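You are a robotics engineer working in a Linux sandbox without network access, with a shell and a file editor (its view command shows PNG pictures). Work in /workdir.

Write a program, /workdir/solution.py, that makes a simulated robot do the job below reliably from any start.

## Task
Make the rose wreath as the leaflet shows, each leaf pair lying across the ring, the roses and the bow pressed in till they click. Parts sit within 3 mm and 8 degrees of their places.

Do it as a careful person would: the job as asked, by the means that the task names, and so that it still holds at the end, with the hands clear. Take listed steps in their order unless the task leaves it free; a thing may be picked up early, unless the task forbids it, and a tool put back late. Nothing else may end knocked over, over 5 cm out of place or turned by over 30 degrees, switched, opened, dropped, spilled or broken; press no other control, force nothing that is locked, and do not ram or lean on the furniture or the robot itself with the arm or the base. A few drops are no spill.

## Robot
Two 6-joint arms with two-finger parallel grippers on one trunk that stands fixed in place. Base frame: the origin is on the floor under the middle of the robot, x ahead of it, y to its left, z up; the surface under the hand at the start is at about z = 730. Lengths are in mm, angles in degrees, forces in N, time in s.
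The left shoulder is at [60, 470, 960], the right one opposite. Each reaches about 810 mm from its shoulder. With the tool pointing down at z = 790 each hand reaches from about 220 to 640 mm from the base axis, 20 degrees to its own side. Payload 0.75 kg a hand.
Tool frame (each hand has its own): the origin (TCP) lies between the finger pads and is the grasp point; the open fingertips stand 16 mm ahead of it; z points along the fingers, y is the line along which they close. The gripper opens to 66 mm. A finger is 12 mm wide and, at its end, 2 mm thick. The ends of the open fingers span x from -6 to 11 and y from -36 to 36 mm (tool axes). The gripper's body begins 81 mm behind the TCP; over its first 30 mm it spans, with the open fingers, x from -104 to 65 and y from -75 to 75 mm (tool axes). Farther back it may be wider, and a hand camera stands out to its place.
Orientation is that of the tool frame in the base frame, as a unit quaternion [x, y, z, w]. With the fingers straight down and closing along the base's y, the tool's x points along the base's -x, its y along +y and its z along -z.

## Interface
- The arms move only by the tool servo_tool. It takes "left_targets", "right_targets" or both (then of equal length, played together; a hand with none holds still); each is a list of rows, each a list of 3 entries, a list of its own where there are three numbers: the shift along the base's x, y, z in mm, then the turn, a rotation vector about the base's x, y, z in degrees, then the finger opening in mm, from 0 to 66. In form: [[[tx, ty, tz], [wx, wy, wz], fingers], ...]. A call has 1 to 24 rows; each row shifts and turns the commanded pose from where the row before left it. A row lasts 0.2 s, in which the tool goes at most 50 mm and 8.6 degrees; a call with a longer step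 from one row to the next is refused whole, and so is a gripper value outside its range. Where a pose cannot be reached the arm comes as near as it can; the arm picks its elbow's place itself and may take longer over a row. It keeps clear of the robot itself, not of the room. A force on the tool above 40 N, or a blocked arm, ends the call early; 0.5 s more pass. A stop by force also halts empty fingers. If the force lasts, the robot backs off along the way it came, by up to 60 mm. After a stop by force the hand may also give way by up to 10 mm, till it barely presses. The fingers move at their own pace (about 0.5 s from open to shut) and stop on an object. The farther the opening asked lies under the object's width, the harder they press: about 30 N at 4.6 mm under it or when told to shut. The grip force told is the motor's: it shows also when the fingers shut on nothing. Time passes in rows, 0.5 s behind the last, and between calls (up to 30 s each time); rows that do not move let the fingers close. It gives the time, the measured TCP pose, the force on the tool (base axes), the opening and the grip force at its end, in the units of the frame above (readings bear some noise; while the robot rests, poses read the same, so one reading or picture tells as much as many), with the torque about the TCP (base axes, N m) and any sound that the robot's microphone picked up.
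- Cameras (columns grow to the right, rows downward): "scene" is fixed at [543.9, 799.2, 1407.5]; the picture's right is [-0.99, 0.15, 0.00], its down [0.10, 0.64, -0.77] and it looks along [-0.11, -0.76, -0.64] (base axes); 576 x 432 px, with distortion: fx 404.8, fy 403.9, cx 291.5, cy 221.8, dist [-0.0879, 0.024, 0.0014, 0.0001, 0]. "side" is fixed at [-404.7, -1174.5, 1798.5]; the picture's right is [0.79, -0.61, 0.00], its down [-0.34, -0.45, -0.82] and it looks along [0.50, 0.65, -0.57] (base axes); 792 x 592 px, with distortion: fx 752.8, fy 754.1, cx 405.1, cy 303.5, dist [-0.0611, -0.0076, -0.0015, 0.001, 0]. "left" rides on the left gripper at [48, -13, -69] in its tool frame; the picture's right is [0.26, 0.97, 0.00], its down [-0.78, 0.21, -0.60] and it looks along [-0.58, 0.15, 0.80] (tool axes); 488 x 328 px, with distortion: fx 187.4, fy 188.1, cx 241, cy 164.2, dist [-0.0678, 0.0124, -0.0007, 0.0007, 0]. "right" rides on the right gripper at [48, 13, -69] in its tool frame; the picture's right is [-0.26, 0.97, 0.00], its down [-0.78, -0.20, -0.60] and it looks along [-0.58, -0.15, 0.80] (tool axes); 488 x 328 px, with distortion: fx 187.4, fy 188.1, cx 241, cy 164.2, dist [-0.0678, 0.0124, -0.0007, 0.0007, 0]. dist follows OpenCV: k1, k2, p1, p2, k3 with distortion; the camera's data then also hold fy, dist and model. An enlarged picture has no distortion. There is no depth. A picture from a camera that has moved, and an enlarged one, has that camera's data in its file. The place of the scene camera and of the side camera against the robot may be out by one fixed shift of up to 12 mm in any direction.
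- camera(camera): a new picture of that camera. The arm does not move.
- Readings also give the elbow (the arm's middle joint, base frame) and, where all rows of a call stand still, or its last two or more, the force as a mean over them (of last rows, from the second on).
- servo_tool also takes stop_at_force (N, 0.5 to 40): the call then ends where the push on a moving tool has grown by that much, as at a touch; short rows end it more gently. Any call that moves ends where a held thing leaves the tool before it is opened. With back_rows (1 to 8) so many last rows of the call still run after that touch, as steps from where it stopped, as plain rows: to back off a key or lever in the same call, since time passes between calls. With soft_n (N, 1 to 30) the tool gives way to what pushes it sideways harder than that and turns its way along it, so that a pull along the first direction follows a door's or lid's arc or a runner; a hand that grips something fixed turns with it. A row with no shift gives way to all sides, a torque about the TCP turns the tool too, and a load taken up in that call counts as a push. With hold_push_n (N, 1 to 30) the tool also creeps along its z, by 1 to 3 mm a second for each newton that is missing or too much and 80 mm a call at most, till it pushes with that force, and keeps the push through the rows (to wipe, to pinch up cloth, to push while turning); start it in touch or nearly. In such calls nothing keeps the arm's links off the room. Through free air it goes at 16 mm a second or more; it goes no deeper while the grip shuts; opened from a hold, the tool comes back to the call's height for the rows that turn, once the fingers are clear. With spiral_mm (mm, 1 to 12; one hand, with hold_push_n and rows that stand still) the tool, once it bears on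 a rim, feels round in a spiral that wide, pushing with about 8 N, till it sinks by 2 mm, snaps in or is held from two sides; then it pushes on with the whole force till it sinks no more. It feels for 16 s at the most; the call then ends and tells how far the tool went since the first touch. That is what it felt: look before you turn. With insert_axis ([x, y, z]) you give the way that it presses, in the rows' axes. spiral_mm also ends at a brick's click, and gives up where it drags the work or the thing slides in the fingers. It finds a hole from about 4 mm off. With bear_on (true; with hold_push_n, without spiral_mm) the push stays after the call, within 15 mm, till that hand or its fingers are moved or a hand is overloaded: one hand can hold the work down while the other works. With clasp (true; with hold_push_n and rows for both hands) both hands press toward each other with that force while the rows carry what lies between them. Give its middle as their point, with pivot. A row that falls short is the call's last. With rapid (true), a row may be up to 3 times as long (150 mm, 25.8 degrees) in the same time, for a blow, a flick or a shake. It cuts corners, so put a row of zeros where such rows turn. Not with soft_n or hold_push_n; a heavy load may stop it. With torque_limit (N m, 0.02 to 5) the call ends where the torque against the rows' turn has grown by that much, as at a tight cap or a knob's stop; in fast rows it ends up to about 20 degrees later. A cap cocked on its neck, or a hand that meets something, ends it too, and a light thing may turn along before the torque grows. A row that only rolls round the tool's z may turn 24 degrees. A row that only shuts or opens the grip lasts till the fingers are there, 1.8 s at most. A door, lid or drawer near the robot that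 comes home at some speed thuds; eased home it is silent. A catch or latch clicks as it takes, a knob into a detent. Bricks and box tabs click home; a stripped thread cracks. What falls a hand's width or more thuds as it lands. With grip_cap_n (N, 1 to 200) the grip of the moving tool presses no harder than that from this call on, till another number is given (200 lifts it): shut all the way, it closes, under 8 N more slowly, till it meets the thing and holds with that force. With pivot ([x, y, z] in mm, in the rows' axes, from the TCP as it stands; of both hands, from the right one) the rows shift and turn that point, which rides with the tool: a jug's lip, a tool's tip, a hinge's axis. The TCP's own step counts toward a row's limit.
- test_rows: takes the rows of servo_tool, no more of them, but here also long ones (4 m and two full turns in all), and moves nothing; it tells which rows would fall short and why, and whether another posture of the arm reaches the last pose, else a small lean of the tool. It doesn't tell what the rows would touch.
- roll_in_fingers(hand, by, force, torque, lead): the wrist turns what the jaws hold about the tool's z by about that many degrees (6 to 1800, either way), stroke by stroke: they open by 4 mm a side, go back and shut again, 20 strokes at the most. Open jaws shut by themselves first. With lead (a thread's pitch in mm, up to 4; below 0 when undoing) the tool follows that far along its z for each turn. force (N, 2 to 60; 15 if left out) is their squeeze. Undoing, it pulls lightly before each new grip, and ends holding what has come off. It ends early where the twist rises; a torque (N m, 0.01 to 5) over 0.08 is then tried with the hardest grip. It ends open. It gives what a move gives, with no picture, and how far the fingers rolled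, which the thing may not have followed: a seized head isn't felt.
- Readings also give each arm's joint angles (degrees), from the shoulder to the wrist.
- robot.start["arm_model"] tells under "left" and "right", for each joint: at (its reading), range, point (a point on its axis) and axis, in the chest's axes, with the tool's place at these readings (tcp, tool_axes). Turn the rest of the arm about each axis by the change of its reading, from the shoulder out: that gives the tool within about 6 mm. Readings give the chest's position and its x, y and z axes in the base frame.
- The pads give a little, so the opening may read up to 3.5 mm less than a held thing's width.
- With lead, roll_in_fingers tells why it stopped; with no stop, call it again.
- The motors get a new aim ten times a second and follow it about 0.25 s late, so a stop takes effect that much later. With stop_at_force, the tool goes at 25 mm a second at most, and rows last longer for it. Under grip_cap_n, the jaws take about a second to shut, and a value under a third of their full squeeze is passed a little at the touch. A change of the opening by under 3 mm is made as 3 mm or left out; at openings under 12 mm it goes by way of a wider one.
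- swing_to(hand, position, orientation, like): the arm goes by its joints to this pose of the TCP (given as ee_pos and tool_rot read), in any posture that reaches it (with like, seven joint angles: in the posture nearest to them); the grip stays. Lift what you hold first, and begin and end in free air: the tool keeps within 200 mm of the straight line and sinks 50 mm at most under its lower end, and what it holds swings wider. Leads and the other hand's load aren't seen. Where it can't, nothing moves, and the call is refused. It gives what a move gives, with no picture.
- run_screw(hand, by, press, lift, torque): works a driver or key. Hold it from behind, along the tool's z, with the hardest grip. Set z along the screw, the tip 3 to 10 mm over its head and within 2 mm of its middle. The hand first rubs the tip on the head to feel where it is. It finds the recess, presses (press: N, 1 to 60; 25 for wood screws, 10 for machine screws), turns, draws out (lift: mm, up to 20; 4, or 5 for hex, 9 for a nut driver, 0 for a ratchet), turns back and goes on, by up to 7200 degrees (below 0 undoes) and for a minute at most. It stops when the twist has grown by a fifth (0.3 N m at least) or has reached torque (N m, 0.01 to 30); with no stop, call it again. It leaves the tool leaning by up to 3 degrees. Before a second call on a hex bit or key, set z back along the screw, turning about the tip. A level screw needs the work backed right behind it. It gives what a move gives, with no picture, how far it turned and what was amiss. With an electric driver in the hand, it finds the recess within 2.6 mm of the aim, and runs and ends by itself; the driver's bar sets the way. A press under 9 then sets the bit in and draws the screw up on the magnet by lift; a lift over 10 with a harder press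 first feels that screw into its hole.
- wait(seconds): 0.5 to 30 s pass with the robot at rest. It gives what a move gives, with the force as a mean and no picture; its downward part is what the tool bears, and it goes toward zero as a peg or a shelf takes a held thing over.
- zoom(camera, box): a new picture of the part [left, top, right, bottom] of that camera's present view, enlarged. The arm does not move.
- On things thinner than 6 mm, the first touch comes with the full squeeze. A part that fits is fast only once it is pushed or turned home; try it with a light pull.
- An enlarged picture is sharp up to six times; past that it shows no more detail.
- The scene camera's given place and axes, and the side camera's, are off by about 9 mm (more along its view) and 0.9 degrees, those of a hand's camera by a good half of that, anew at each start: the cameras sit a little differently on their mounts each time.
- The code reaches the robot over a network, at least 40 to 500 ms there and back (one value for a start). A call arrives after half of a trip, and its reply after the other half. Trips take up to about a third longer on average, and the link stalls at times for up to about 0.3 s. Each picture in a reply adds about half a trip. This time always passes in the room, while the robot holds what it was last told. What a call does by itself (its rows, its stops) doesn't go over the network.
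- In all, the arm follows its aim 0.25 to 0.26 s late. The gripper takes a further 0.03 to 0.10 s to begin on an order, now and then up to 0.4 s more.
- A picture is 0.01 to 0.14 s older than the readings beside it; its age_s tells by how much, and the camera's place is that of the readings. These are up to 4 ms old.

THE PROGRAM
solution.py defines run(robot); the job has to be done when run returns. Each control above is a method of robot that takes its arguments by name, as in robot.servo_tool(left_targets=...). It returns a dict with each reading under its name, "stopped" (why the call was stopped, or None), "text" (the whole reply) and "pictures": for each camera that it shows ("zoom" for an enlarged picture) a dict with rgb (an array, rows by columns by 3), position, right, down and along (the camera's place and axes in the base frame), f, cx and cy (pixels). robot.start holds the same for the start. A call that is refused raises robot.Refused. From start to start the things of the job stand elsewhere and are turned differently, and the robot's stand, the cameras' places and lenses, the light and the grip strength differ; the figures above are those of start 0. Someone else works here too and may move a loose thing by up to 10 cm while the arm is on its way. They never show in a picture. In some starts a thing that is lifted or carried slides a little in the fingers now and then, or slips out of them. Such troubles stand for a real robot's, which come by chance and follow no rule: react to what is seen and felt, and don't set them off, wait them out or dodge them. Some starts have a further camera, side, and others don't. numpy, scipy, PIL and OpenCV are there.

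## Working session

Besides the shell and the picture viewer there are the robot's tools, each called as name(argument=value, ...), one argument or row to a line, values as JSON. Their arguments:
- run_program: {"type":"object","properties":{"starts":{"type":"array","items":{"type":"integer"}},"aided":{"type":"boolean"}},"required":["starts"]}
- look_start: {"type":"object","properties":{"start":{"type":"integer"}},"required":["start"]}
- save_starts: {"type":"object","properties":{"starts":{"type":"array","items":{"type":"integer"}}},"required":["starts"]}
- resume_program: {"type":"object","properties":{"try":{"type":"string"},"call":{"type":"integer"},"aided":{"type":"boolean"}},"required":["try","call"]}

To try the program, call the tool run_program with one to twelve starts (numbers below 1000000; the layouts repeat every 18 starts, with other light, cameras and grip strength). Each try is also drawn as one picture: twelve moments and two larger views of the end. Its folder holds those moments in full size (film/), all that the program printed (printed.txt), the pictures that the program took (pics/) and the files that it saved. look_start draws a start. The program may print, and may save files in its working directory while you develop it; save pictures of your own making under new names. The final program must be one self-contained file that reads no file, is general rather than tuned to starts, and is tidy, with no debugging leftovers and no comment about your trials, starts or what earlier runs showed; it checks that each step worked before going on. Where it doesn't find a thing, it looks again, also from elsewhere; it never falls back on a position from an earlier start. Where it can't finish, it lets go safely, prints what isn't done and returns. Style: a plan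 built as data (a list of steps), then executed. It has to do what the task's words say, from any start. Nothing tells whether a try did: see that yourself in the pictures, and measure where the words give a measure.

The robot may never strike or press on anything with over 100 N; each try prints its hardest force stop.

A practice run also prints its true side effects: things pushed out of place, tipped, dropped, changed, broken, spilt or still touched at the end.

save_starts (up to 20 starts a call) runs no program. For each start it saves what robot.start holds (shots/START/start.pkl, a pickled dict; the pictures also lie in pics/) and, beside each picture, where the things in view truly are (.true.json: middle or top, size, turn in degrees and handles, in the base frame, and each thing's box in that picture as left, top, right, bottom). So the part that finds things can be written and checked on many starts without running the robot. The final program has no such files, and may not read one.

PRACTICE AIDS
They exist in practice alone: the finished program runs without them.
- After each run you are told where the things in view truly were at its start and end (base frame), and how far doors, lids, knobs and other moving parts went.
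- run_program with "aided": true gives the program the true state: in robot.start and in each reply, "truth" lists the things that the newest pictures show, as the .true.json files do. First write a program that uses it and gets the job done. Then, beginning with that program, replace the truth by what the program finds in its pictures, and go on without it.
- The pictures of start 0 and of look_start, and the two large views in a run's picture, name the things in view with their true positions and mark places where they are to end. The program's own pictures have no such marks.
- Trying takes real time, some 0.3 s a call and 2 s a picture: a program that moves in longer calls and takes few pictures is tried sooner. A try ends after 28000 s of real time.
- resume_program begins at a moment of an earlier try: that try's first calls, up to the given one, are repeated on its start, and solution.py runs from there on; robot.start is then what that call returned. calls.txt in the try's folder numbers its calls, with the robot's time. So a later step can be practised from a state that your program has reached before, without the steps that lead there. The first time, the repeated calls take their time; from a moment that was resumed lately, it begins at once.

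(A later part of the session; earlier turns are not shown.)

run_program(
  starts=[1029,1030,1031,1032,1033,1034,1035,1036,1037,1038,1039,1040],
)

```text
start 1029: the program ran to its end; ended at 1337 s after 842 calls; force stops 0; side effects: none; picture: runs/052_start1029/film.png
truly, at the start (base frame, mm): leaf pair middle [309.0, -333.0, 743.0], turned 79.0 degrees; leaf pair middle [411.0, -225.0, 755.0], turned -90.0 degrees; leaf pair middle [382.0, -449.0, 746.0], turned 63.0 degrees; leaf pair middle [561.0, -278.0, 752.0], turned 78.0 degrees; leaf pair middle [349.0, -340.0, 755.0], turned -90.0 degrees; leaf pair middle [411.0, -340.0, 755.0], turned -90.0 degrees; leaf pair middle [465.0, -419.0, 746.0], turned 79.0 degrees; ribbon bow middle [350.0, 200.0, 756.0], turned -90.0 degrees; pink rose middle [414.0, 394.0, 756.0], turned -36.0 degrees; red rose middle [585.0, 356.0, 756.0], turned -163.0 degrees; pink rose middle [585.0, 442.0, 750.0], turned -31.0 degrees; pink rose middle [484.0, 433.0, 750.0], turned 177.0 degrees; red rose middle [449.0, 275.0, 759.0], turned -90.0 degrees; pink rose middle [587.0, 272.0, 756.0], turned -147.0 degrees; wreath ring middle [483.0, 0.0, 744.0], turned -90.0 degrees; wreath project board middle [464.0, 0.0, 741.0], turned -90.0 degrees
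truly, at the end (base frame, mm): leaf pair middle [443.0, -96.0, 755.0], turned 74.0 degrees; leaf pair middle [569.0, -2.0, 755.0], turned -1.0 degrees; leaf pair middle [533.0, 78.0, 755.0], turned -128.0 degrees; leaf pair middle [528.0, -79.0, 755.0], turned 128.0 degrees; leaf pair middle [380.0, 47.0, 755.0], turned 152.0 degrees; leaf pair middle [449.0, 99.0, 755.0], turned 102.0 degrees; leaf pair middle [377.0, -39.0, 755.0], turned 25.0 degrees; ribbon bow middle [354.0, 5.0, 757.0], turned -92.0 degrees; pink rose middle [404.0, -74.0, 759.0], turned 28.0 degrees; red rose middle [487.0, -96.0, 759.0], turned 87.0 degrees; pink rose middle [558.0, -45.0, 759.0], turned -16.0 degrees; pink rose middle [409.0, 81.0, 759.0], turned -92.0 degrees; red rose middle [494.0, 98.0, 759.0], turned 17.0 degrees; pink rose middle [559.0, 42.0, 759.0], turned 135.0 degrees
clear the view
find the ring
calibrate the right arm
calibrate the left arm
set leaf pair 1 of 7
set leaf pair 2 of 7
set leaf pair 3 of 7
set leaf pair 4 of 7
set leaf pair 5 of 7
set leaf pair 6 of 7
set leaf pair 7 of 7
  setback: the leaf pair is no longer where it was seen
check the wreath after the leaf pair
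set pink rose 1 of 4
set pink rose 2 of 4
set pink rose 3 of 4
set pink rose 4 of 4
set red rose 1 of 2
set red rose 2 of 2
set bow 1 of 1
check the wreath after the bow
take the hands clear
the wreath is made

start 1030: the program ran to its end; ended at 1633 s after 1037 calls; force stops 0; side effects: none; picture: runs/052_start1030/film.png
truly, at the start (base frame, mm): leaf pair middle [399.0, -125.0, 755.0], turned -90.0 degrees; leaf pair middle [360.0, -225.0, 752.0], turned -94.0 degrees; leaf pair middle [472.0, -100.0, 752.0], turned -48.0 degrees; leaf pair middle [630.0, -160.0, 752.0], turned -148.0 degrees; leaf pair middle [415.0, -271.0, 752.0], turned -95.0 degrees; leaf pair middle [461.0, -240.0, 755.0], turned -90.0 degrees; leaf pair middle [571.0, -283.0, 752.0], turned -154.0 degrees; ribbon bow middle [501.0, 298.0, 747.0], turned 106.0 degrees; pink rose middle [394.0, 415.0, 756.0], turned 38.0 degrees; red rose middle [499.0, 454.0, 759.0], turned -90.0 degrees; pink rose middle [640.0, 520.0, 750.0], turned 82.0 degrees; pink rose middle [496.0, 547.0, 750.0], turned -73.0 degrees; red rose middle [499.0, 374.0, 759.0], turned -90.0 degrees; pink rose middle [416.0, 536.0, 750.0], turned -44.0 degrees; wreath project board middle [514.0, 100.0, 741.0], turned -90.0 degrees; wreath ring middle [533.0, 100.0, 744.0], turned -90.0 degrees
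truly, at the end (base frame, mm): leaf pair middle [580.0, 178.0, 755.0], turned -126.0 degrees; leaf pair middle [495.0, 198.0, 755.0], turned -79.0 degrees; leaf pair middle [494.0, 3.0, 755.0], turned -104.0 degrees; leaf pair middle [427.0, 57.0, 755.0], turned -155.0 degrees; leaf pair middle [427.0, 144.0, 755.0], turned -27.0 degrees; leaf pair middle [617.0, 100.0, 755.0], turned 1.0 degrees; leaf pair middle [579.0, 22.0, 755.0], turned 131.0 degrees; ribbon bow middle [403.0, 101.0, 757.0], turned -89.0 degrees; pink rose middle [607.0, 57.0, 759.0], turned 73.0 degrees; red rose middle [538.0, 4.0, 759.0], turned 80.0 degrees; pink rose middle [607.0, 144.0, 759.0], turned 55.0 degrees; pink rose middle [454.0, 23.0, 759.0], turned 76.0 degrees; red rose middle [539.0, 197.0, 759.0], turned -108.0 degrees; pink rose middle [455.0, 179.0, 759.0], turned 52.0 degrees
clear the view
find the ring
calibrate the right arm
calibrate the left arm
set leaf pair 1 of 7
set leaf pair 2 of 7
set leaf pair 3 of 7
set leaf pair 4 of 7
set leaf pair 5 of 7
set leaf pair 6 of 7
set leaf pair 7 of 7
check the wreath after the leaf pair
set pink rose 1 of 4
set pink rose 2 of 4
set pink rose 3 of 4
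set pink rose 4 of 4
set red rose 1 of 2
  setback: the red rose is not in hole 11
set red rose 2 of 2
set bow 1 of 1
check the wreath after the bow
take the hands clear
the wreath is made

start 1031: the program ran to its end; ended at 1373 s after 903 calls; force stops 0; side effects: none; picture: runs/052_start1031/film.png
truly, at the start (base frame, mm): leaf pair middle [277.0, -111.0, 752.0], turned 102.0 degrees; leaf pair middle [454.0, -151.0, 749.0], turned 66.0 degrees; leaf pair middle [538.0, -203.0, 752.0], turned 169.0 degrees; leaf pair middle [519.0, -126.0, 752.0], turned -126.0 degrees; leaf pair middle [341.0, -344.0, 746.0], turned -173.0 degrees; leaf pair middle [320.0, -265.0, 752.0], turned -143.0 degrees; leaf pair middle [481.0, -283.0, 752.0], turned -22.0 degrees; ribbon bow middle [431.0, 274.0, 747.0], turned 67.0 degrees; pink rose middle [314.0, 454.0, 759.0], turned -90.0 degrees; red rose middle [340.0, 545.0, 750.0], turned 138.0 degrees; pink rose middle [448.0, 520.0, 750.0], turned 131.0 degrees; pink rose middle [314.0, 374.0, 759.0], turned -90.0 degrees; red rose middle [399.0, 375.0, 759.0], turned -90.0 degrees; pink rose middle [484.0, 375.0, 759.0], turned -90.0 degrees; wreath ring middle [433.0, 100.0, 744.0], turned -90.0 degrees; wreath project board middle [414.0, 100.0, 741.0], turned -90.0 degrees
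truly, at the end (base frame, mm): leaf pair middle [482.0, 180.0, 755.0], turned 52.0 degrees; leaf pair middle [482.0, 23.0, 755.0], turned 130.0 degrees; leaf pair middle [330.0, 57.0, 755.0], turned -154.0 degrees; leaf pair middle [330.0, 143.0, 755.0], turned 155.0 degrees; leaf pair middle [520.0, 101.0, 755.0], turned 0.0 degrees; leaf pair middle [398.0, 3.0, 755.0], turned 77.0 degrees; leaf pair middle [397.0, 198.0, 755.0], turned -77.0 degrees; ribbon bow middle [306.0, 100.0, 757.0], turned -91.0 degrees; pink rose middle [358.0, 23.0, 759.0], turned 88.0 degrees; red rose middle [441.0, 198.0, 759.0], turned -142.0 degrees; pink rose middle [356.0, 178.0, 759.0], turned -163.0 degrees; pink rose middle [510.0, 145.0, 759.0], turned 23.0 degrees; red rose middle [442.0, 4.0, 759.0], turned 97.0 degrees; pink rose middle [510.0, 59.0, 759.0], turned 102.0 degrees; wreath project board middle [414.0, 100.0, 741.0], turned -90.0 degrees; wreath ring middle [433.0, 101.0, 744.0], turned -90.0 degrees
clear the view
find the ring
calibrate the right arm
calibrate the left arm
set leaf pair 1 of 7
  setback: the leaf pair is no longer where it was seen
set leaf pair 2 of 7
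set leaf pair 3 of 7
set leaf pair 4 of 7
set leaf pair 5 of 7
set leaf pair 6 of 7
set leaf pair 7 of 7
check the wreath after the leaf pair
set pink rose 1 of 4
set pink rose 2 of 4
set pink rose 3 of 4
set pink rose 4 of 4
set red rose 1 of 2
set red rose 2 of 2
set bow 1 of 1
check the wreath after the bow
take the hands clear
the wreath is made

start 1032: the program ran to its end; ended at 1885 s after 1230 calls; force stops 0; side effects: none; picture: runs/052_start1032/film.png
truly, at the start (base frame, mm): leaf pair middle [371.0, -207.0, 752.0], turned -16.0 degrees; leaf pair middle [362.0, -392.0, 746.0], turned 8.0 degrees; leaf pair middle [523.0, -175.0, 755.0], turned -90.0 degrees; leaf pair middle [608.0, -221.0, 752.0], turned 51.0 degrees; leaf pair middle [556.0, -315.0, 752.0], turned 103.0 degrees; leaf pair middle [461.0, -290.0, 755.0], turned -90.0 degrees; leaf pair middle [470.0, -381.0, 746.0], turned 167.0 degrees; ribbon bow middle [482.0, 251.0, 747.0], turned -135.0 degrees; pink rose middle [394.0, 463.0, 750.0], turned -119.0 degrees; red rose middle [499.0, 405.0, 759.0], turned -90.0 degrees; pink rose middle [638.0, 465.0, 750.0], turned -120.0 degrees; pink rose middle [409.0, 358.0, 756.0], turned -60.0 degrees; red rose middle [523.0, 495.0, 750.0], turned 85.0 degrees; pink rose middle [639.0, 394.0, 756.0], turned 88.0 degrees; wreath ring middle [533.0, 50.0, 744.0], turned -90.0 degrees; wreath project board middle [514.0, 50.0, 741.0], turned -90.0 degrees
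truly, at the end (base frame, mm): leaf pair middle [428.0, 90.0, 755.0], turned 154.0 degrees; leaf pair middle [619.0, 52.0, 755.0], turned 1.0 degrees; leaf pair middle [584.0, -27.0, 755.0], turned -50.0 degrees; leaf pair middle [500.0, -49.0, 755.0], turned -102.0 degrees; leaf pair middle [579.0, 130.0, 755.0], turned -129.0 degrees; leaf pair middle [430.0, 3.0, 755.0], turned 27.0 degrees; leaf pair middle [494.0, 147.0, 755.0], turned 103.0 degrees; ribbon bow middle [405.0, 47.0, 757.0], turned -89.0 degrees; pink rose middle [455.0, 126.0, 759.0], turned -16.0 degrees; red rose middle [539.0, 148.0, 759.0], turned 29.0 degrees; pink rose middle [611.0, 8.0, 759.0], turned -40.0 degrees; pink rose middle [607.0, 95.0, 759.0], turned 170.0 degrees; red rose middle [545.0, -48.0, 759.0], turned -45.0 degrees; pink rose middle [459.0, -30.0, 759.0], turned 73.0 degrees
truly, parts that move: pink box lid flap turns from 90 (shut) to 0 (open) degrees: 0 at the start, 0 to 0 on the way, 0 at the end
clear the view
find the ring
calibrate the right arm
calibrate the left arm
set leaf pair 1 of 7
set leaf pair 2 of 7
  setback: the leaf pair got away from the closing fingers
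set leaf pair 3 of 7
set leaf pair 4 of 7
set leaf pair 5 of 7
set leaf pair 6 of 7
  setback: the leaf pair sits too far askew in the fingers
set leaf pair 7 of 7
check the wreath after the leaf pair
set pink rose 1 of 4
set pink rose 2 of 4
set pink rose 3 of 4
set pink rose 4 of 4
set red rose 1 of 2
set red rose 2 of 2
  setback: the red rose is not in hole 11
set bow 1 of 1
check the wreath after the bow
take the hands clear
the wreath is made

start 1033: the program ran to its end; ended at 1935 s after 1275 calls; force stops 0; side effects: none; picture: runs/052_start1033/film.png
truly, at the start (base frame, mm): leaf pair middle [372.0, -378.0, 746.0], turned 160.0 degrees; leaf pair middle [409.0, -207.0, 745.0], turned 148.0 degrees; leaf pair middle [523.0, -175.0, 755.0], turned -90.0 degrees; leaf pair middle [647.0, -210.0, 752.0], turned 12.0 degrees; leaf pair middle [399.0, -290.0, 755.0], turned -90.0 degrees; leaf pair middle [476.0, -365.0, 746.0], turned 5.0 degrees; leaf pair middle [567.0, -308.0, 752.0], turned -120.0 degrees; ribbon bow middle [606.0, 230.0, 747.0], turned 142.0 degrees; pink rose middle [418.0, 468.0, 750.0], turned 9.0 degrees; red rose middle [499.0, 404.0, 759.0], turned -90.0 degrees; pink rose middle [632.0, 444.0, 747.0], turned 179.0 degrees; pink rose middle [636.0, 387.0, 756.0], turned -164.0 degrees; red rose middle [499.0, 324.0, 759.0], turned -90.0 degrees; pink rose middle [528.0, 500.0, 750.0], turned 57.0 degrees; wreath ring middle [533.0, 50.0, 744.0], turned -90.0 degrees; wreath project board middle [514.0, 50.0, 741.0], turned -90.0 degrees
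truly, at the end (base frame, mm): leaf pair middle [500.0, 149.0, 755.0], turned 103.0 degrees; leaf pair middle [494.0, -46.0, 755.0], turned -103.0 degrees; leaf pair middle [580.0, -28.0, 755.0], turned -54.0 degrees; leaf pair middle [428.0, 10.0, 755.0], turned 24.0 degrees; leaf pair middle [430.0, 97.0, 755.0], turned 154.0 degrees; leaf pair middle [619.0, 49.0, 755.0], turned 178.0 degrees; leaf pair middle [584.0, 128.0, 755.0], turned -131.0 degrees; ribbon bow middle [405.0, 55.0, 757.0], turned -91.0 degrees; pink rose middle [458.0, 132.0, 759.0], turned 160.0 degrees; red rose middle [539.0, -47.0, 759.0], turned -69.0 degrees; pink rose middle [455.0, -25.0, 759.0], turned -125.0 degrees; pink rose middle [610.0, 93.0, 759.0], turned 103.0 degrees; red rose middle [545.0, 149.0, 759.0], turned 37.0 degrees; pink rose middle [608.0, 6.0, 759.0], turned 89.0 degrees
clear the view
find the ring
calibrate the right arm
calibrate the left arm
set leaf pair 1 of 7
set leaf pair 2 of 7
set leaf pair 3 of 7
set leaf pair 4 of 7
set leaf pair 5 of 7
set leaf pair 6 of 7
set leaf pair 7 of 7
check the wreath after the leaf pair
set pink rose 1 of 4
set pink rose 2 of 4
set pink rose 3 of 4
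  setback: the stem of the pink rose does not find the hole
  setback: the pink rose could not be brought to its place: out of reach
set pink rose 4 of 4
set red rose 1 of 2
  setback: the red rose has slid in the fingers
set red rose 2 of 2
set bow 1 of 1
check the wreath after the bow
take the hands clear
the wreath is made

start 1034: the program ran to its end; ended at 1419 s after 889 calls; force stops 0; side effects: none; picture: runs/052_start1034/film.png
truly, at the start (base frame, mm): leaf pair middle [286.0, -310.0, 739.0], turned -94.0 degrees; leaf pair middle [470.0, -192.0, 745.0], turned 162.0 degrees; leaf pair middle [593.0, -314.0, 752.0], turned 103.0 degrees; leaf pair middle [535.0, -225.0, 755.0], turned -90.0 degrees; leaf pair middle [352.0, -438.0, 746.0], turned 24.0 degrees; leaf pair middle [487.0, -309.0, 745.0], turned 147.0 degrees; leaf pair middle [529.0, -398.0, 743.0], turned -156.0 degrees; ribbon bow middle [418.0, 172.0, 747.0], turned 180.0 degrees; pink rose middle [364.0, 354.0, 759.0], turned -90.0 degrees; red rose middle [445.0, 415.0, 750.0], turned 172.0 degrees; pink rose middle [523.0, 439.0, 750.0], turned 13.0 degrees; pink rose middle [372.0, 433.0, 750.0], turned -99.0 degrees; red rose middle [449.0, 274.0, 759.0], turned -90.0 degrees; pink rose middle [587.0, 317.0, 756.0], turned 90.0 degrees; wreath ring middle [483.0, 0.0, 744.0], turned -90.0 degrees; wreath project board middle [464.0, 0.0, 741.0], turned -90.0 degrees
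truly, at the end (base frame, mm): leaf pair middle [382.0, -45.0, 755.0], turned -154.0 degrees; leaf pair middle [451.0, -97.0, 755.0], turned 79.0 degrees; leaf pair middle [444.0, 98.0, 755.0], turned 103.0 degrees; leaf pair middle [570.0, 5.0, 755.0], turned 2.0 degrees; leaf pair middle [530.0, 82.0, 755.0], turned -127.0 degrees; leaf pair middle [535.0, -75.0, 755.0], turned 130.0 degrees; leaf pair middle [378.0, 41.0, 755.0], turned 154.0 degrees; ribbon bow middle [356.0, -3.0, 757.0], turned -88.0 degrees; pink rose middle [559.0, 49.0, 759.0], turned 50.0 degrees; red rose middle [496.0, -95.0, 759.0], turned 17.0 degrees; pink rose middle [404.0, 78.0, 759.0], turned 126.0 degrees; pink rose middle [562.0, -39.0, 759.0], turned -52.0 degrees; red rose middle [489.0, 100.0, 759.0], turned 18.0 degrees; pink rose middle [411.0, -79.0, 759.0], turned -9.0 degrees
clear the view
find the ring
calibrate the right arm
calibrate the left arm
set leaf pair 1 of 7
set leaf pair 2 of 7
set leaf pair 3 of 7
set leaf pair 4 of 7
set leaf pair 5 of 7
set leaf pair 6 of 7
set leaf pair 7 of 7
check the wreath after the leaf pair
set pink rose 1 of 4
set pink rose 2 of 4
set pink rose 3 of 4
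set pink rose 4 of 4
set red rose 1 of 2
set red rose 2 of 2
set bow 1 of 1
check the wreath after the bow
take the hands clear
the wreath is made

start 1035: the program ran to its end; ended at 1541 s after 936 calls; force stops 0; side effects: none; picture: runs/052_start1035/film.png
truly, at the start (base frame, mm): leaf pair middle [598.0, -254.0, 752.0], turned -174.0 degrees; leaf pair middle [411.0, -225.0, 755.0], turned -90.0 degrees; leaf pair middle [324.0, -206.0, 752.0], turned 89.0 degrees; leaf pair middle [558.0, -341.0, 752.0], turned -65.0 degrees; leaf pair middle [349.0, -340.0, 755.0], turned -90.0 degrees; leaf pair middle [425.0, -375.0, 745.0], turned 34.0 degrees; leaf pair middle [500.0, -280.0, 752.0], turned 83.0 degrees; ribbon bow middle [417.0, 181.0, 747.0], turned 104.0 degrees; pink rose middle [364.0, 354.0, 759.0], turned -90.0 degrees; red rose middle [405.0, 439.0, 750.0], turned -73.0 degrees; pink rose middle [528.0, 417.0, 750.0], turned 9.0 degrees; pink rose middle [364.0, 274.0, 759.0], turned -90.0 degrees; red rose middle [449.0, 274.0, 759.0], turned -90.0 degrees; pink rose middle [534.0, 274.0, 759.0], turned -90.0 degrees; wreath ring middle [483.0, 0.0, 744.0], turned -90.0 degrees; wreath project board middle [464.0, 0.0, 741.0], turned -90.0 degrees
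truly, at the end (base frame, mm): leaf pair middle [381.0, 46.0, 755.0], turned 155.0 degrees; leaf pair middle [570.0, -2.0, 755.0], turned -2.0 degrees; leaf pair middle [450.0, 99.0, 755.0], turned -75.0 degrees; leaf pair middle [446.0, -96.0, 755.0], turned 75.0 degrees; leaf pair middle [380.0, -40.0, 755.0], turned 28.0 degrees; leaf pair middle [535.0, 78.0, 755.0], turned -129.0 degrees; leaf pair middle [531.0, -79.0, 755.0], turned -54.0 degrees; ribbon bow middle [356.0, 3.0, 757.0], turned -89.0 degrees; pink rose middle [410.0, 81.0, 759.0], turned 30.0 degrees; red rose middle [489.0, -97.0, 759.0], turned -173.0 degrees; pink rose middle [559.0, -45.0, 759.0], turned -120.0 degrees; pink rose middle [406.0, -75.0, 759.0], turned 101.0 degrees; red rose middle [494.0, 98.0, 759.0], turned 169.0 degrees; pink rose middle [562.0, 42.0, 759.0], turned -57.0 degrees
clear the view
find the ring
calibrate the right arm
calibrate the left arm
set leaf pair 1 of 7
set leaf pair 2 of 7
set leaf pair 3 of 7
set leaf pair 4 of 7
set leaf pair 5 of 7
set leaf pair 6 of 7
set leaf pair 7 of 7
check the wreath after the leaf pair
set pink rose 1 of 4
set pink rose 2 of 4
set pink rose 3 of 4
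set pink rose 4 of 4
set red rose 1 of 2
set red rose 2 of 2
set bow 1 of 1
check the wreath after the bow
take the hands clear
the wreath is made

start 1036: the program ran to its end; ended at 1566 s after 898 calls; force stops 0; side effects: none; picture: runs/052_start1036/film.png
truly, at the start (base frame, mm): leaf pair middle [383.0, -322.0, 752.0], turned -87.0 degrees; leaf pair middle [461.0, -275.0, 755.0], turned -90.0 degrees; leaf pair middle [624.0, -415.0, 752.0], turned 86.0 degrees; leaf pair middle [669.0, -302.0, 752.0], turned 178.0 degrees; leaf pair middle [401.0, -431.0, 752.0], turned 82.0 degrees; leaf pair middle [487.0, -447.0, 752.0], turned -62.0 degrees; leaf pair middle [573.0, -397.0, 752.0], turned -105.0 degrees; ribbon bow middle [411.0, 114.0, 751.0], turned -60.0 degrees; pink rose middle [414.0, 304.0, 759.0], turned -90.0 degrees; red rose middle [415.0, 392.0, 750.0], turned -176.0 degrees; pink rose middle [584.0, 304.0, 759.0], turned -90.0 degrees; pink rose middle [564.0, 395.0, 750.0], turned -135.0 degrees; red rose middle [487.0, 261.0, 756.0], turned -46.0 degrees; pink rose middle [623.0, 230.0, 756.0], turned 28.0 degrees; wreath ring middle [533.0, -50.0, 744.0], turned -90.0 degrees; wreath project board middle [514.0, -50.0, 741.0], turned -90.0 degrees
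truly, at the end (base frame, mm): leaf pair middle [620.0, -49.0, 755.0], turned 4.0 degrees; leaf pair middle [499.0, 49.0, 755.0], turned -78.0 degrees; leaf pair middle [497.0, -146.0, 755.0], turned 77.0 degrees; leaf pair middle [582.0, -127.0, 755.0], turned 131.0 degrees; leaf pair middle [430.0, -91.0, 755.0], turned 27.0 degrees; leaf pair middle [583.0, 29.0, 755.0], turned 51.0 degrees; leaf pair middle [430.0, -5.0, 755.0], turned 155.0 degrees; ribbon bow middle [406.0, -48.0, 757.0], turned -91.0 degrees; pink rose middle [611.0, -5.0, 759.0], turned 31.0 degrees; red rose middle [542.0, -145.0, 759.0], turned 22.0 degrees; pink rose middle [458.0, -127.0, 759.0], turned -59.0 degrees; pink rose middle [610.0, -93.0, 759.0], turned -102.0 degrees; red rose middle [543.0, 49.0, 759.0], turned 14.0 degrees; pink rose middle [459.0, 30.0, 759.0], turned -36.0 degrees
truly, parts that move: pink box lid flap turns from 90 (shut) to 0 (open) degrees: 0 at the start, 0 to 0 on the way, 0 at the end
clear the view
find the ring
calibrate the right arm
calibrate the left arm
set leaf pair 1 of 7
set leaf pair 2 of 7
set leaf pair 3 of 7
set leaf pair 4 of 7
set leaf pair 5 of 7
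set leaf pair 6 of 7
set leaf pair 7 of 7
check the wreath after the leaf pair
set pink rose 1 of 4
set pink rose 2 of 4
set pink rose 3 of 4
set pink rose 4 of 4
set red rose 1 of 2
set red rose 2 of 2
set bow 1 of 1
check the wreath after the bow
take the hands clear
the wreath is made

start 1037: the program ran to its end; ended at 1795 s after 932 calls; force stops 0; side effects: none; picture: runs/052_start1037/film.png
truly, at the start (base frame, mm): leaf pair middle [286.0, -242.0, 752.0], turned 161.0 degrees; leaf pair middle [361.0, -175.0, 755.0], turned -90.0 degrees; leaf pair middle [565.0, -202.0, 752.0], turned 17.0 degrees; leaf pair middle [529.0, -275.0, 752.0], turned 32.0 degrees; leaf pair middle [303.0, -322.0, 752.0], turned 67.0 degrees; leaf pair middle [361.0, -290.0, 755.0], turned -90.0 degrees; leaf pair middle [433.0, -326.0, 752.0], turned 174.0 degrees; ribbon bow middle [349.0, 234.0, 753.0], turned -88.0 degrees; pink rose middle [376.0, 496.0, 750.0], turned 165.0 degrees; red rose middle [399.0, 404.0, 759.0], turned -90.0 degrees; pink rose middle [542.0, 426.0, 756.0], turned -156.0 degrees; pink rose middle [314.0, 324.0, 759.0], turned -90.0 degrees; red rose middle [514.0, 500.0, 750.0], turned 28.0 degrees; pink rose middle [484.0, 324.0, 759.0], turned -90.0 degrees; wreath ring middle [433.0, 50.0, 744.0], turned -90.0 degrees; wreath project board middle [414.0, 50.0, 741.0], turned -90.0 degrees
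truly, at the end (base frame, mm): leaf pair middle [398.0, 148.0, 755.0], turned 101.0 degrees; leaf pair middle [520.0, 49.0, 755.0], turned -1.0 degrees; leaf pair middle [330.0, 94.0, 755.0], turned -25.0 degrees; leaf pair middle [482.0, -29.0, 755.0], turned -51.0 degrees; leaf pair middle [483.0, 128.0, 755.0], turned -130.0 degrees; leaf pair middle [330.0, 7.0, 755.0], turned -154.0 degrees; leaf pair middle [397.0, -47.0, 755.0], turned -102.0 degrees; ribbon bow middle [306.0, 51.0, 757.0], turned -91.0 degrees; pink rose middle [358.0, 128.0, 759.0], turned -92.0 degrees; red rose middle [442.0, -48.0, 759.0], turned -65.0 degrees; pink rose middle [358.0, -27.0, 759.0], turned -3.0 degrees; pink rose middle [511.0, 94.0, 759.0], turned 40.0 degrees; red rose middle [442.0, 147.0, 759.0], turned -167.0 degrees; pink rose middle [510.0, 7.0, 759.0], turned 38.0 degrees
truly, parts that move: pink box left lid wing turns from 90 (shut) to 0 (open) degrees: 0 at the start, 0 to 0 on the way, 0 at the end
clear the view
find the ring
calibrate the right arm
calibrate the left arm
set leaf pair 1 of 7
set leaf pair 2 of 7
set leaf pair 3 of 7
  setback: the leaf pair is no longer where it was seen
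  setback: there is no leaf pair where one was expected
set leaf pair 4 of 7
set leaf pair 5 of 7
set leaf pair 6 of 7
set leaf pair 7 of 7
check the wreath after the leaf pair
set pink rose 1 of 4
set pink rose 2 of 4
set pink rose 3 of 4
set pink rose 4 of 4
set red rose 1 of 2
set red rose 2 of 2
set bow 1 of 1
check the wreath after the bow
take the hands clear
the wreath is made

start 1038: the program ran to its end; ended at 1399 s after 907 calls; force stops 0; side effects: none; picture: runs/052_start1038/film.png
truly, at the start (base frame, mm): leaf pair middle [366.0, -252.0, 752.0], turned 139.0 degrees; leaf pair middle [609.0, -390.0, 752.0], turned -77.0 degrees; leaf pair middle [653.0, -292.0, 752.0], turned -65.0 degrees; leaf pair middle [463.0, -302.0, 749.0], turned 61.0 degrees; leaf pair middle [399.0, -390.0, 755.0], turned -90.0 degrees; leaf pair middle [504.0, -491.0, 746.0], turned 170.0 degrees; leaf pair middle [539.0, -366.0, 752.0], turned 44.0 degrees; ribbon bow middle [510.0, 136.0, 747.0], turned -46.0 degrees; pink rose middle [414.0, 305.0, 759.0], turned -90.0 degrees; red rose middle [499.0, 305.0, 759.0], turned -90.0 degrees; pink rose middle [465.0, 396.0, 750.0], turned 5.0 degrees; pink rose middle [414.0, 225.0, 759.0], turned -90.0 degrees; red rose middle [499.0, 225.0, 759.0], turned -90.0 degrees; pink rose middle [621.0, 236.0, 756.0], turned 129.0 degrees; wreath ring middle [533.0, -50.0, 744.0], turned -90.0 degrees; wreath project board middle [514.0, -50.0, 741.0], turned -90.0 degrees
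truly, at the end (base frame, mm): leaf pair middle [619.0, -52.0, 755.0], turned -2.0 degrees; leaf pair middle [493.0, -145.0, 755.0], turned 75.0 degrees; leaf pair middle [578.0, -129.0, 755.0], turned -50.0 degrees; leaf pair middle [500.0, 50.0, 755.0], turned 103.0 degrees; leaf pair middle [427.0, -88.0, 755.0], turned 23.0 degrees; leaf pair middle [584.0, 27.0, 755.0], turned -133.0 degrees; leaf pair middle [430.0, -1.0, 755.0], turned -27.0 degrees; ribbon bow middle [405.0, -44.0, 757.0], turned -91.0 degrees; pink rose middle [453.0, -124.0, 759.0], turned 135.0 degrees; red rose middle [536.0, -147.0, 759.0], turned 161.0 degrees; pink rose middle [610.0, -8.0, 759.0], turned 62.0 degrees; pink rose middle [459.0, 33.0, 759.0], turned 75.0 degrees; red rose middle [545.0, 48.0, 759.0], turned 11.0 degrees; pink rose middle [606.0, -95.0, 759.0], turned 156.0 degrees
clear the view
find the ring
calibrate the right arm
calibrate the left arm
set leaf pair 1 of 7
set leaf pair 2 of 7
set leaf pair 3 of 7
set leaf pair 4 of 7
set leaf pair 5 of 7
set leaf pair 6 of 7
set leaf pair 7 of 7
check the wreath after the leaf pair
set pink rose 1 of 4
set pink rose 2 of 4
set pink rose 3 of 4
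set pink rose 4 of 4
set red rose 1 of 2
set red rose 2 of 2
set bow 1 of 1
check the wreath after the bow
take the hands clear
the wreath is made

start 1039: the program ran to its end; ended at 1624 s after 995 calls; force stops 0; side effects: none; picture: runs/052_start1039/film.png
truly, at the start (base frame, mm): leaf pair middle [295.0, -274.0, 746.0], turned -89.0 degrees; leaf pair middle [430.0, -197.0, 748.0], turned 119.0 degrees; leaf pair middle [473.0, -225.0, 755.0], turned -90.0 degrees; leaf pair middle [573.0, -220.0, 745.0], turned 67.0 degrees; leaf pair middle [349.0, -340.0, 755.0], turned -90.0 degrees; leaf pair middle [411.0, -340.0, 755.0], turned -90.0 degrees; leaf pair middle [516.0, -388.0, 752.0], turned 29.0 degrees; ribbon bow middle [343.0, 174.0, 753.0], turned -173.0 degrees; pink rose middle [585.0, 421.0, 750.0], turned 133.0 degrees; red rose middle [510.0, 438.0, 750.0], turned 41.0 degrees; pink rose middle [423.0, 416.0, 750.0], turned 178.0 degrees; pink rose middle [345.0, 309.0, 756.0], turned -12.0 degrees; red rose middle [562.0, 307.0, 756.0], turned -154.0 degrees; pink rose middle [347.0, 416.0, 750.0], turned -86.0 degrees; wreath ring middle [483.0, 0.0, 744.0], turned -90.0 degrees; wreath project board middle [464.0, 0.0, 741.0], turned -90.0 degrees
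truly, at the end (base frame, mm): leaf pair middle [532.0, -78.0, 755.0], turned 128.0 degrees; leaf pair middle [448.0, 98.0, 755.0], turned 105.0 degrees; leaf pair middle [570.0, 0.0, 755.0], turned 176.0 degrees; leaf pair middle [447.0, -96.0, 755.0], turned 77.0 degrees; leaf pair middle [380.0, -41.0, 755.0], turned 26.0 degrees; leaf pair middle [380.0, 45.0, 755.0], turned 154.0 degrees; leaf pair middle [533.0, 79.0, 755.0], turned 51.0 degrees; ribbon bow middle [356.0, 2.0, 757.0], turned -90.0 degrees; pink rose middle [559.0, -43.0, 759.0], turned 163.0 degrees; red rose middle [491.0, -97.0, 759.0], turned -154.0 degrees; pink rose middle [407.0, -77.0, 759.0], turned -33.0 degrees; pink rose middle [560.0, 43.0, 759.0], turned -161.0 degrees; red rose middle [493.0, 99.0, 759.0], turned 97.0 degrees; pink rose middle [409.0, 79.0, 759.0], turned -22.0 degrees
clear the view
find the ring
calibrate the right arm
calibrate the left arm
set leaf pair 1 of 7
set leaf pair 2 of 7
set leaf pair 3 of 7
set leaf pair 4 of 7
set leaf pair 5 of 7
set leaf pair 6 of 7
set leaf pair 7 of 7
  setback: the leaf pair is no longer where it was seen
check the wreath after the leaf pair
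set pink rose 1 of 4
set pink rose 2 of 4
set pink rose 3 of 4
set pink rose 4 of 4
set red rose 1 of 2
set red rose 2 of 2
  setback: the red rose could not be brought to its place: stopped in row 1 (left hand): the held thing left the tool; the commanded pose is now the measured one
set bow 1 of 1
check the wreath after the bow
take the hands clear
the wreath is made

start 1040: the program ran to its end; ended at 1656 s after 1138 calls; force stops 0; side effects: none; picture: runs/052_start1040/film.png
truly, at the start (base frame, mm): leaf pair middle [362.0, -158.0, 744.0], turned -111.0 degrees; leaf pair middle [461.0, -175.0, 755.0], turned -90.0 degrees; leaf pair middle [391.0, -341.0, 752.0], turned -124.0 degrees; leaf pair middle [649.0, -243.0, 752.0], turned 115.0 degrees; leaf pair middle [573.0, -281.0, 752.0], turned 62.0 degrees; leaf pair middle [461.0, -290.0, 755.0], turned -90.0 degrees; leaf pair middle [505.0, -389.0, 746.0], turned -6.0 degrees; ribbon bow middle [538.0, 240.0, 747.0], turned -134.0 degrees; pink rose middle [414.0, 405.0, 759.0], turned -90.0 degrees; red rose middle [579.0, 497.0, 750.0], turned -45.0 degrees; pink rose middle [644.0, 386.0, 756.0], turned -64.0 degrees; pink rose middle [414.0, 325.0, 759.0], turned -90.0 degrees; red rose middle [556.0, 370.0, 756.0], turned -89.0 degrees; pink rose middle [480.0, 500.0, 750.0], turned 31.0 degrees; wreath project board middle [514.0, 50.0, 741.0], turned -90.0 degrees; wreath ring middle [533.0, 50.0, 744.0], turned -90.0 degrees
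truly, at the end (base frame, mm): leaf pair middle [496.0, -46.0, 755.0], turned 77.0 degrees; leaf pair middle [581.0, -28.0, 755.0], turned -52.0 degrees; leaf pair middle [620.0, 50.0, 755.0], turned -1.0 degrees; leaf pair middle [430.0, 96.0, 755.0], turned 153.0 degrees; leaf pair middle [429.0, 9.0, 755.0], turned 24.0 degrees; leaf pair middle [583.0, 129.0, 755.0], turned 52.0 degrees; leaf pair middle [500.0, 149.0, 755.0], turned 102.0 degrees; ribbon bow middle [406.0, 53.0, 757.0], turned -91.0 degrees; pink rose middle [459.0, 131.0, 759.0], turned 53.0 degrees; red rose middle [541.0, -47.0, 759.0], turned -52.0 degrees; pink rose middle [457.0, -26.0, 759.0], turned -48.0 degrees; pink rose middle [610.0, 94.0, 759.0], turned 97.0 degrees; red rose middle [544.0, 148.0, 759.0], turned -38.0 degrees; pink rose middle [609.0, 7.0, 759.0], turned 101.0 degrees
clear the view
find the ring
calibrate the right arm
calibrate the left arm
set leaf pair 1 of 7
set leaf pair 2 of 7
set leaf pair 3 of 7
set leaf pair 4 of 7
set leaf pair 5 of 7
set leaf pair 6 of 7
set leaf pair 7 of 7
check the wreath after the leaf pair
set pink rose 1 of 4
set pink rose 2 of 4
set pink rose 3 of 4
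set pink rose 4 of 4
set red rose 1 of 2
set red rose 2 of 2
set bow 1 of 1
check the wreath after the bow
take the hands clear
the wreath is made
```

```bash
cd /workdir; ls runs/052_start1029 runs/052_start1029/film | head -40; grep -l "truly" -r runs/052_start1029 | head; cat > tmp/ends052.txt <<'EOF'
1029 L 443 -96 755 74 L 569 -2 755 -1 L 533 78 755 -128 L 528 -79 755 128 L 380 47 755 152 L 449 99 755 102 L 377 -39 755 25 B 354 5 757 -92 P 404 -74 759 28 R 487 -96 759 87 P 558 -45 759 -16 P 409 81 759 -92 R 494 98 759 17 P 559 42 759 135
1030 L 580 178 755 -126 L 495 198 755 -79 L 494 3 755 -104 L 427 57 755 -155 L 427 144 755 -27 L 617 100 755 1 L 579 22 755 131 B 403 101 757 -89 P 607 57 759 73 R 538 4 759 80 P 607 144 759 55 P 454 23 759 76 R 539 197 759 -108 P 455 179 759 52
1031 L 482 180 755 52 L 482 23 755 130 L 330 57 755 -154 L 330 143 755 155 L 520 101 755 0 L 398 3 755 77 L 397 198 755 -77 B 306 100 757 -91 P 358 23 759 88 R 441 198 759 -142 P 356 178 759 -163 P 510 145 759 23 R 442 4 759 97 P 510 59 759 102
1032 L 428 90 755 154 L 619 52 755 1 L 584 -27 755 -50 L 500 -49 755 -102 L 579 130 755 -129 L 430 3 755 27 L 494 147 755 103 B 405 47 757 -89 P 455 126 759 -16 R 539 148 759 29 P 611 8 759 -40 P 607 95 759 170 R 545 -48 759 -45 P 459 -30 759 73
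1033 L 500 149 755 103 L 494 -46 755 -103 L 580 -28 755 -54 L 428 10 755 24 L 430 97 755 154 L 619 49 755 178 L 584 128 755 -131 B 405 55 757 -91 P 458 132 759 160 R 539 -47 759 -69 P 455 -25 759 -125 P 610 93 759 103 R 545 149 759 37 P 608 6 759 89
1034 L 382 -45 755 -154 L 451 -97 755 79 L 444 98 755 103 L 570 5 755 2 L 530 82 755 -127 L 535 -75 755 130 L 378 41 755 154 B 356 -3 757 -88 P 559 49 759 50 R 496 -95 759 17 P 404 78 759 126 P 562 -39 759 -52 R 489 100 759 18 P 411 -79 759 -9
1035 L 381 46 755 155 L 570 -2 755 -2 L 450 99 755 -75 L 446 -96 755 75 L 380 -40 755 28 L 535 78 755 -129 L 531 -79 755 -54 B 356 3 757 -89 P 410 81 759 30 R 489 -97 759 -173 P 559 -45 759 -120 P 406 -75 759 101 R 494 98 759 169 P 562 42 759 -57
1036 L 620 -49 755 4 L 499 49 755 -78 L 497 -146 755 77 L 582 -127 755 131 L 430 -91 755 27 L 583 29 755 51 L 430 -5 755 155 B 406 -48 757 -91 P 611 -5 759 31 R 542 -145 759 22 P 458 -127 759 -59 P 610 -93 759 -102 R 543 49 759 14 P 459 30 759 -36
1037 L 398 148 755 101 L 520 49 755 -1 L 330 94 755 -25 L 482 -29 755 -51 L 483 128 755 -130 L 330 7 755 -154 L 397 -47 755 -102 B 306 51 757 -91 P 358 128 759 -92 R 442 -48 759 -65 P 358 -27 759 -3 P 511 94 759 40 R 442 147 759 -167 P 510 7 759 38
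1038 L 619 -52 755 -2 L 493 -145 755 75 L 578 -129 755 -50 L 500 50 755 103 L 427 -88 755 23 L 584 27 755 -133 L 430 -1 755 -27 B 405 -44 757 -91 P 453 -124 759 135 R 536 -147 759 161 P 610 -8 759 62 P 459 33 759 75 R 545 48 759 11 P 606 -95 759 156
1039 L 532 -78 755 128 L 448 98 755 105 L 570 0 755 176 L 447 -96 755 77 L 380 -41 755 26 L 380 45 755 154 L 533 79 755 51 B 356 2 757 -90 P 559 -43 759 163 R 491 -97 759 -154 P 407 -77 759 -33 P 560 43 759 -161 R 493 99 759 97 P 409 79 759 -22
1040 L 496 -46 755 77 L 581 -28 755 -52 L 620 50 755 -1 L 430 96 755 153 L 429 9 755 24 L 583 129 755 52 L 500 149 755 102 B 406 53 757 -91 P 459 131 759 53 R 541 -47 759 -52 P 457 -26 759 -48 P 610 94 759 97 R 544 148 759 -38 P 609 7 759 101
EOF
cat > dev/verify.py <<'EOF'
import sys,numpy as np
BO={**{k:(464,0) for k in (0,3,8,9,13,17)},1:(414,-50),**{k:(514,-50) for k in (2,10,12)},4:(514,100),5:(414,100),**{k:(514,50) for k in (6,7,14,16)},11:(414,50),15:(464,-100)}
want='LPLRLPLBLPLRLP'
w=lambda d,p:(d+p/2)%p-p/2
for l in open(sys.argv[1]):
    t=l.split(); s=int(t[0]); P=[(t[i],complex(float(t[i+1]),float(t[i+2])),float(t[i+3]),float(t[i+4])) for i in range(1,len(t),5)]
    c0=complex(*BO[s%18])+5
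    H=[int(round(np.angle(p-c0,deg=True)/(360/14)))%14 for _,p,_,_ in P]
    ok=sorted(H)==list(range(14)) and all(want[h]==k for h,(k,*_) in zip(H,P))
    m=np.array([(113.5 if h==7 else 100)*np.exp(2j*np.pi*h/14) for h in H]); f=np.array([p for _,p,_,_ in P])
    sp=np.exp(1j*np.angle(np.vdot(m-m.mean(),f-f.mean()))); c=f.mean()-sp*m.mean(); yaw=np.angle(sp,deg=True)
    res=np.abs(c+sp*m-f)
    la=[w(y-yaw-h*360/14,180) for h,(k,_,_,y) in zip(H,P) if k=='L']; ba=[w(y-yaw+90,360) for k,_,_,y in P if k=='B']
    zs={k:sorted({z for kk,_,z,_ in P if kk==k}) for k in 'LPRB'}
    print(s,'pattern ok' if ok else 'WRONG','ring moved %.1f mm %.1f deg'%(abs(c-c0),yaw),'worst place %.1f'%res.max(),'worst leaf %.1f'%np.abs(la).max(),'bow %.1f'%ba[0],zs)
EOF
python3 dev/verify.py tmp/ends052.txt
```

```text
runs/052_start1029:
calls.txt
film
film.png
pics
printed.txt
solution.py

runs/052_start1029/film:
00_0s.png
01_44s.png
02_101s.png
03_149s.png
04_215s.png
05_306s.png
06_484s.png
07_669s.png
08_829s.png
09_972s.png
10_1200s.png
11_1337s.png
1029 pattern ok ring moved 1.5 mm -1.8 deg worst place 1.0 worst leaf 2.4 bow -0.2 {'L': [755.0], 'P': [759.0], 'R': [759.0], 'B': [757.0]}
1030 pattern ok ring moved 2.2 mm -0.2 deg worst place 1.3 worst leaf 2.8 bow 1.2 {'L': [755.0], 'P': [759.0], 'R': [759.0], 'B': [757.0]}
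1031 pattern ok ring moved 1.1 mm 0.4 deg worst place 1.0 worst leaf 1.0 bow -1.4 {'L': [755.0], 'P': [759.0], 'R': [759.0], 'B': [757.0]}
1032 pattern ok ring moved 0.6 mm 1.6 deg worst place 1.1 worst leaf 2.0 bow -0.6 {'L': [755.0], 'P': [759.0], 'R': [759.0], 'B': [757.0]}
1033 pattern ok ring moved 1.6 mm -1.5 deg worst place 1.2 worst leaf 1.6 bow 0.5 {'L': [755.0], 'P': [759.0], 'R': [759.0], 'B': [757.0]}
1034 pattern ok ring moved 1.8 mm 2.1 deg worst place 1.1 worst leaf 2.4 bow -0.1 {'L': [755.0], 'P': [759.0], 'R': [759.0], 'B': [757.0]}
1035 pattern ok ring moved 1.5 mm -1.4 deg worst place 1.0 worst leaf 3.7 bow 2.4 {'L': [755.0], 'P': [759.0], 'R': [759.0], 'B': [757.0]}
1036 pattern ok ring moved 1.9 mm -0.3 deg worst place 1.1 worst leaf 4.3 bow -0.7 {'L': [755.0], 'P': [759.0], 'R': [759.0], 'B': [757.0]}
1037 pattern ok ring moved 1.0 mm -0.2 deg worst place 1.1 worst leaf 1.6 bow -0.8 {'L': [755.0], 'P': [759.0], 'R': [759.0], 'B': [757.0]}
1038 pattern ok ring moved 1.8 mm -2.3 deg worst place 0.9 worst leaf 3.7 bow 1.3 {'L': [755.0], 'P': [759.0], 'R': [759.0], 'B': [757.0]}
1039 pattern ok ring moved 1.3 mm -0.5 deg worst place 1.0 worst leaf 3.5 bow 0.5 {'L': [755.0], 'P': [759.0], 'R': [759.0], 'B': [757.0]}
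1040 pattern ok ring moved 1.6 mm -0.8 deg worst place 1.0 worst leaf 1.4 bow -0.2 {'L': [755.0], 'P': [759.0], 'R': [759.0], 'B': [757.0]}
```

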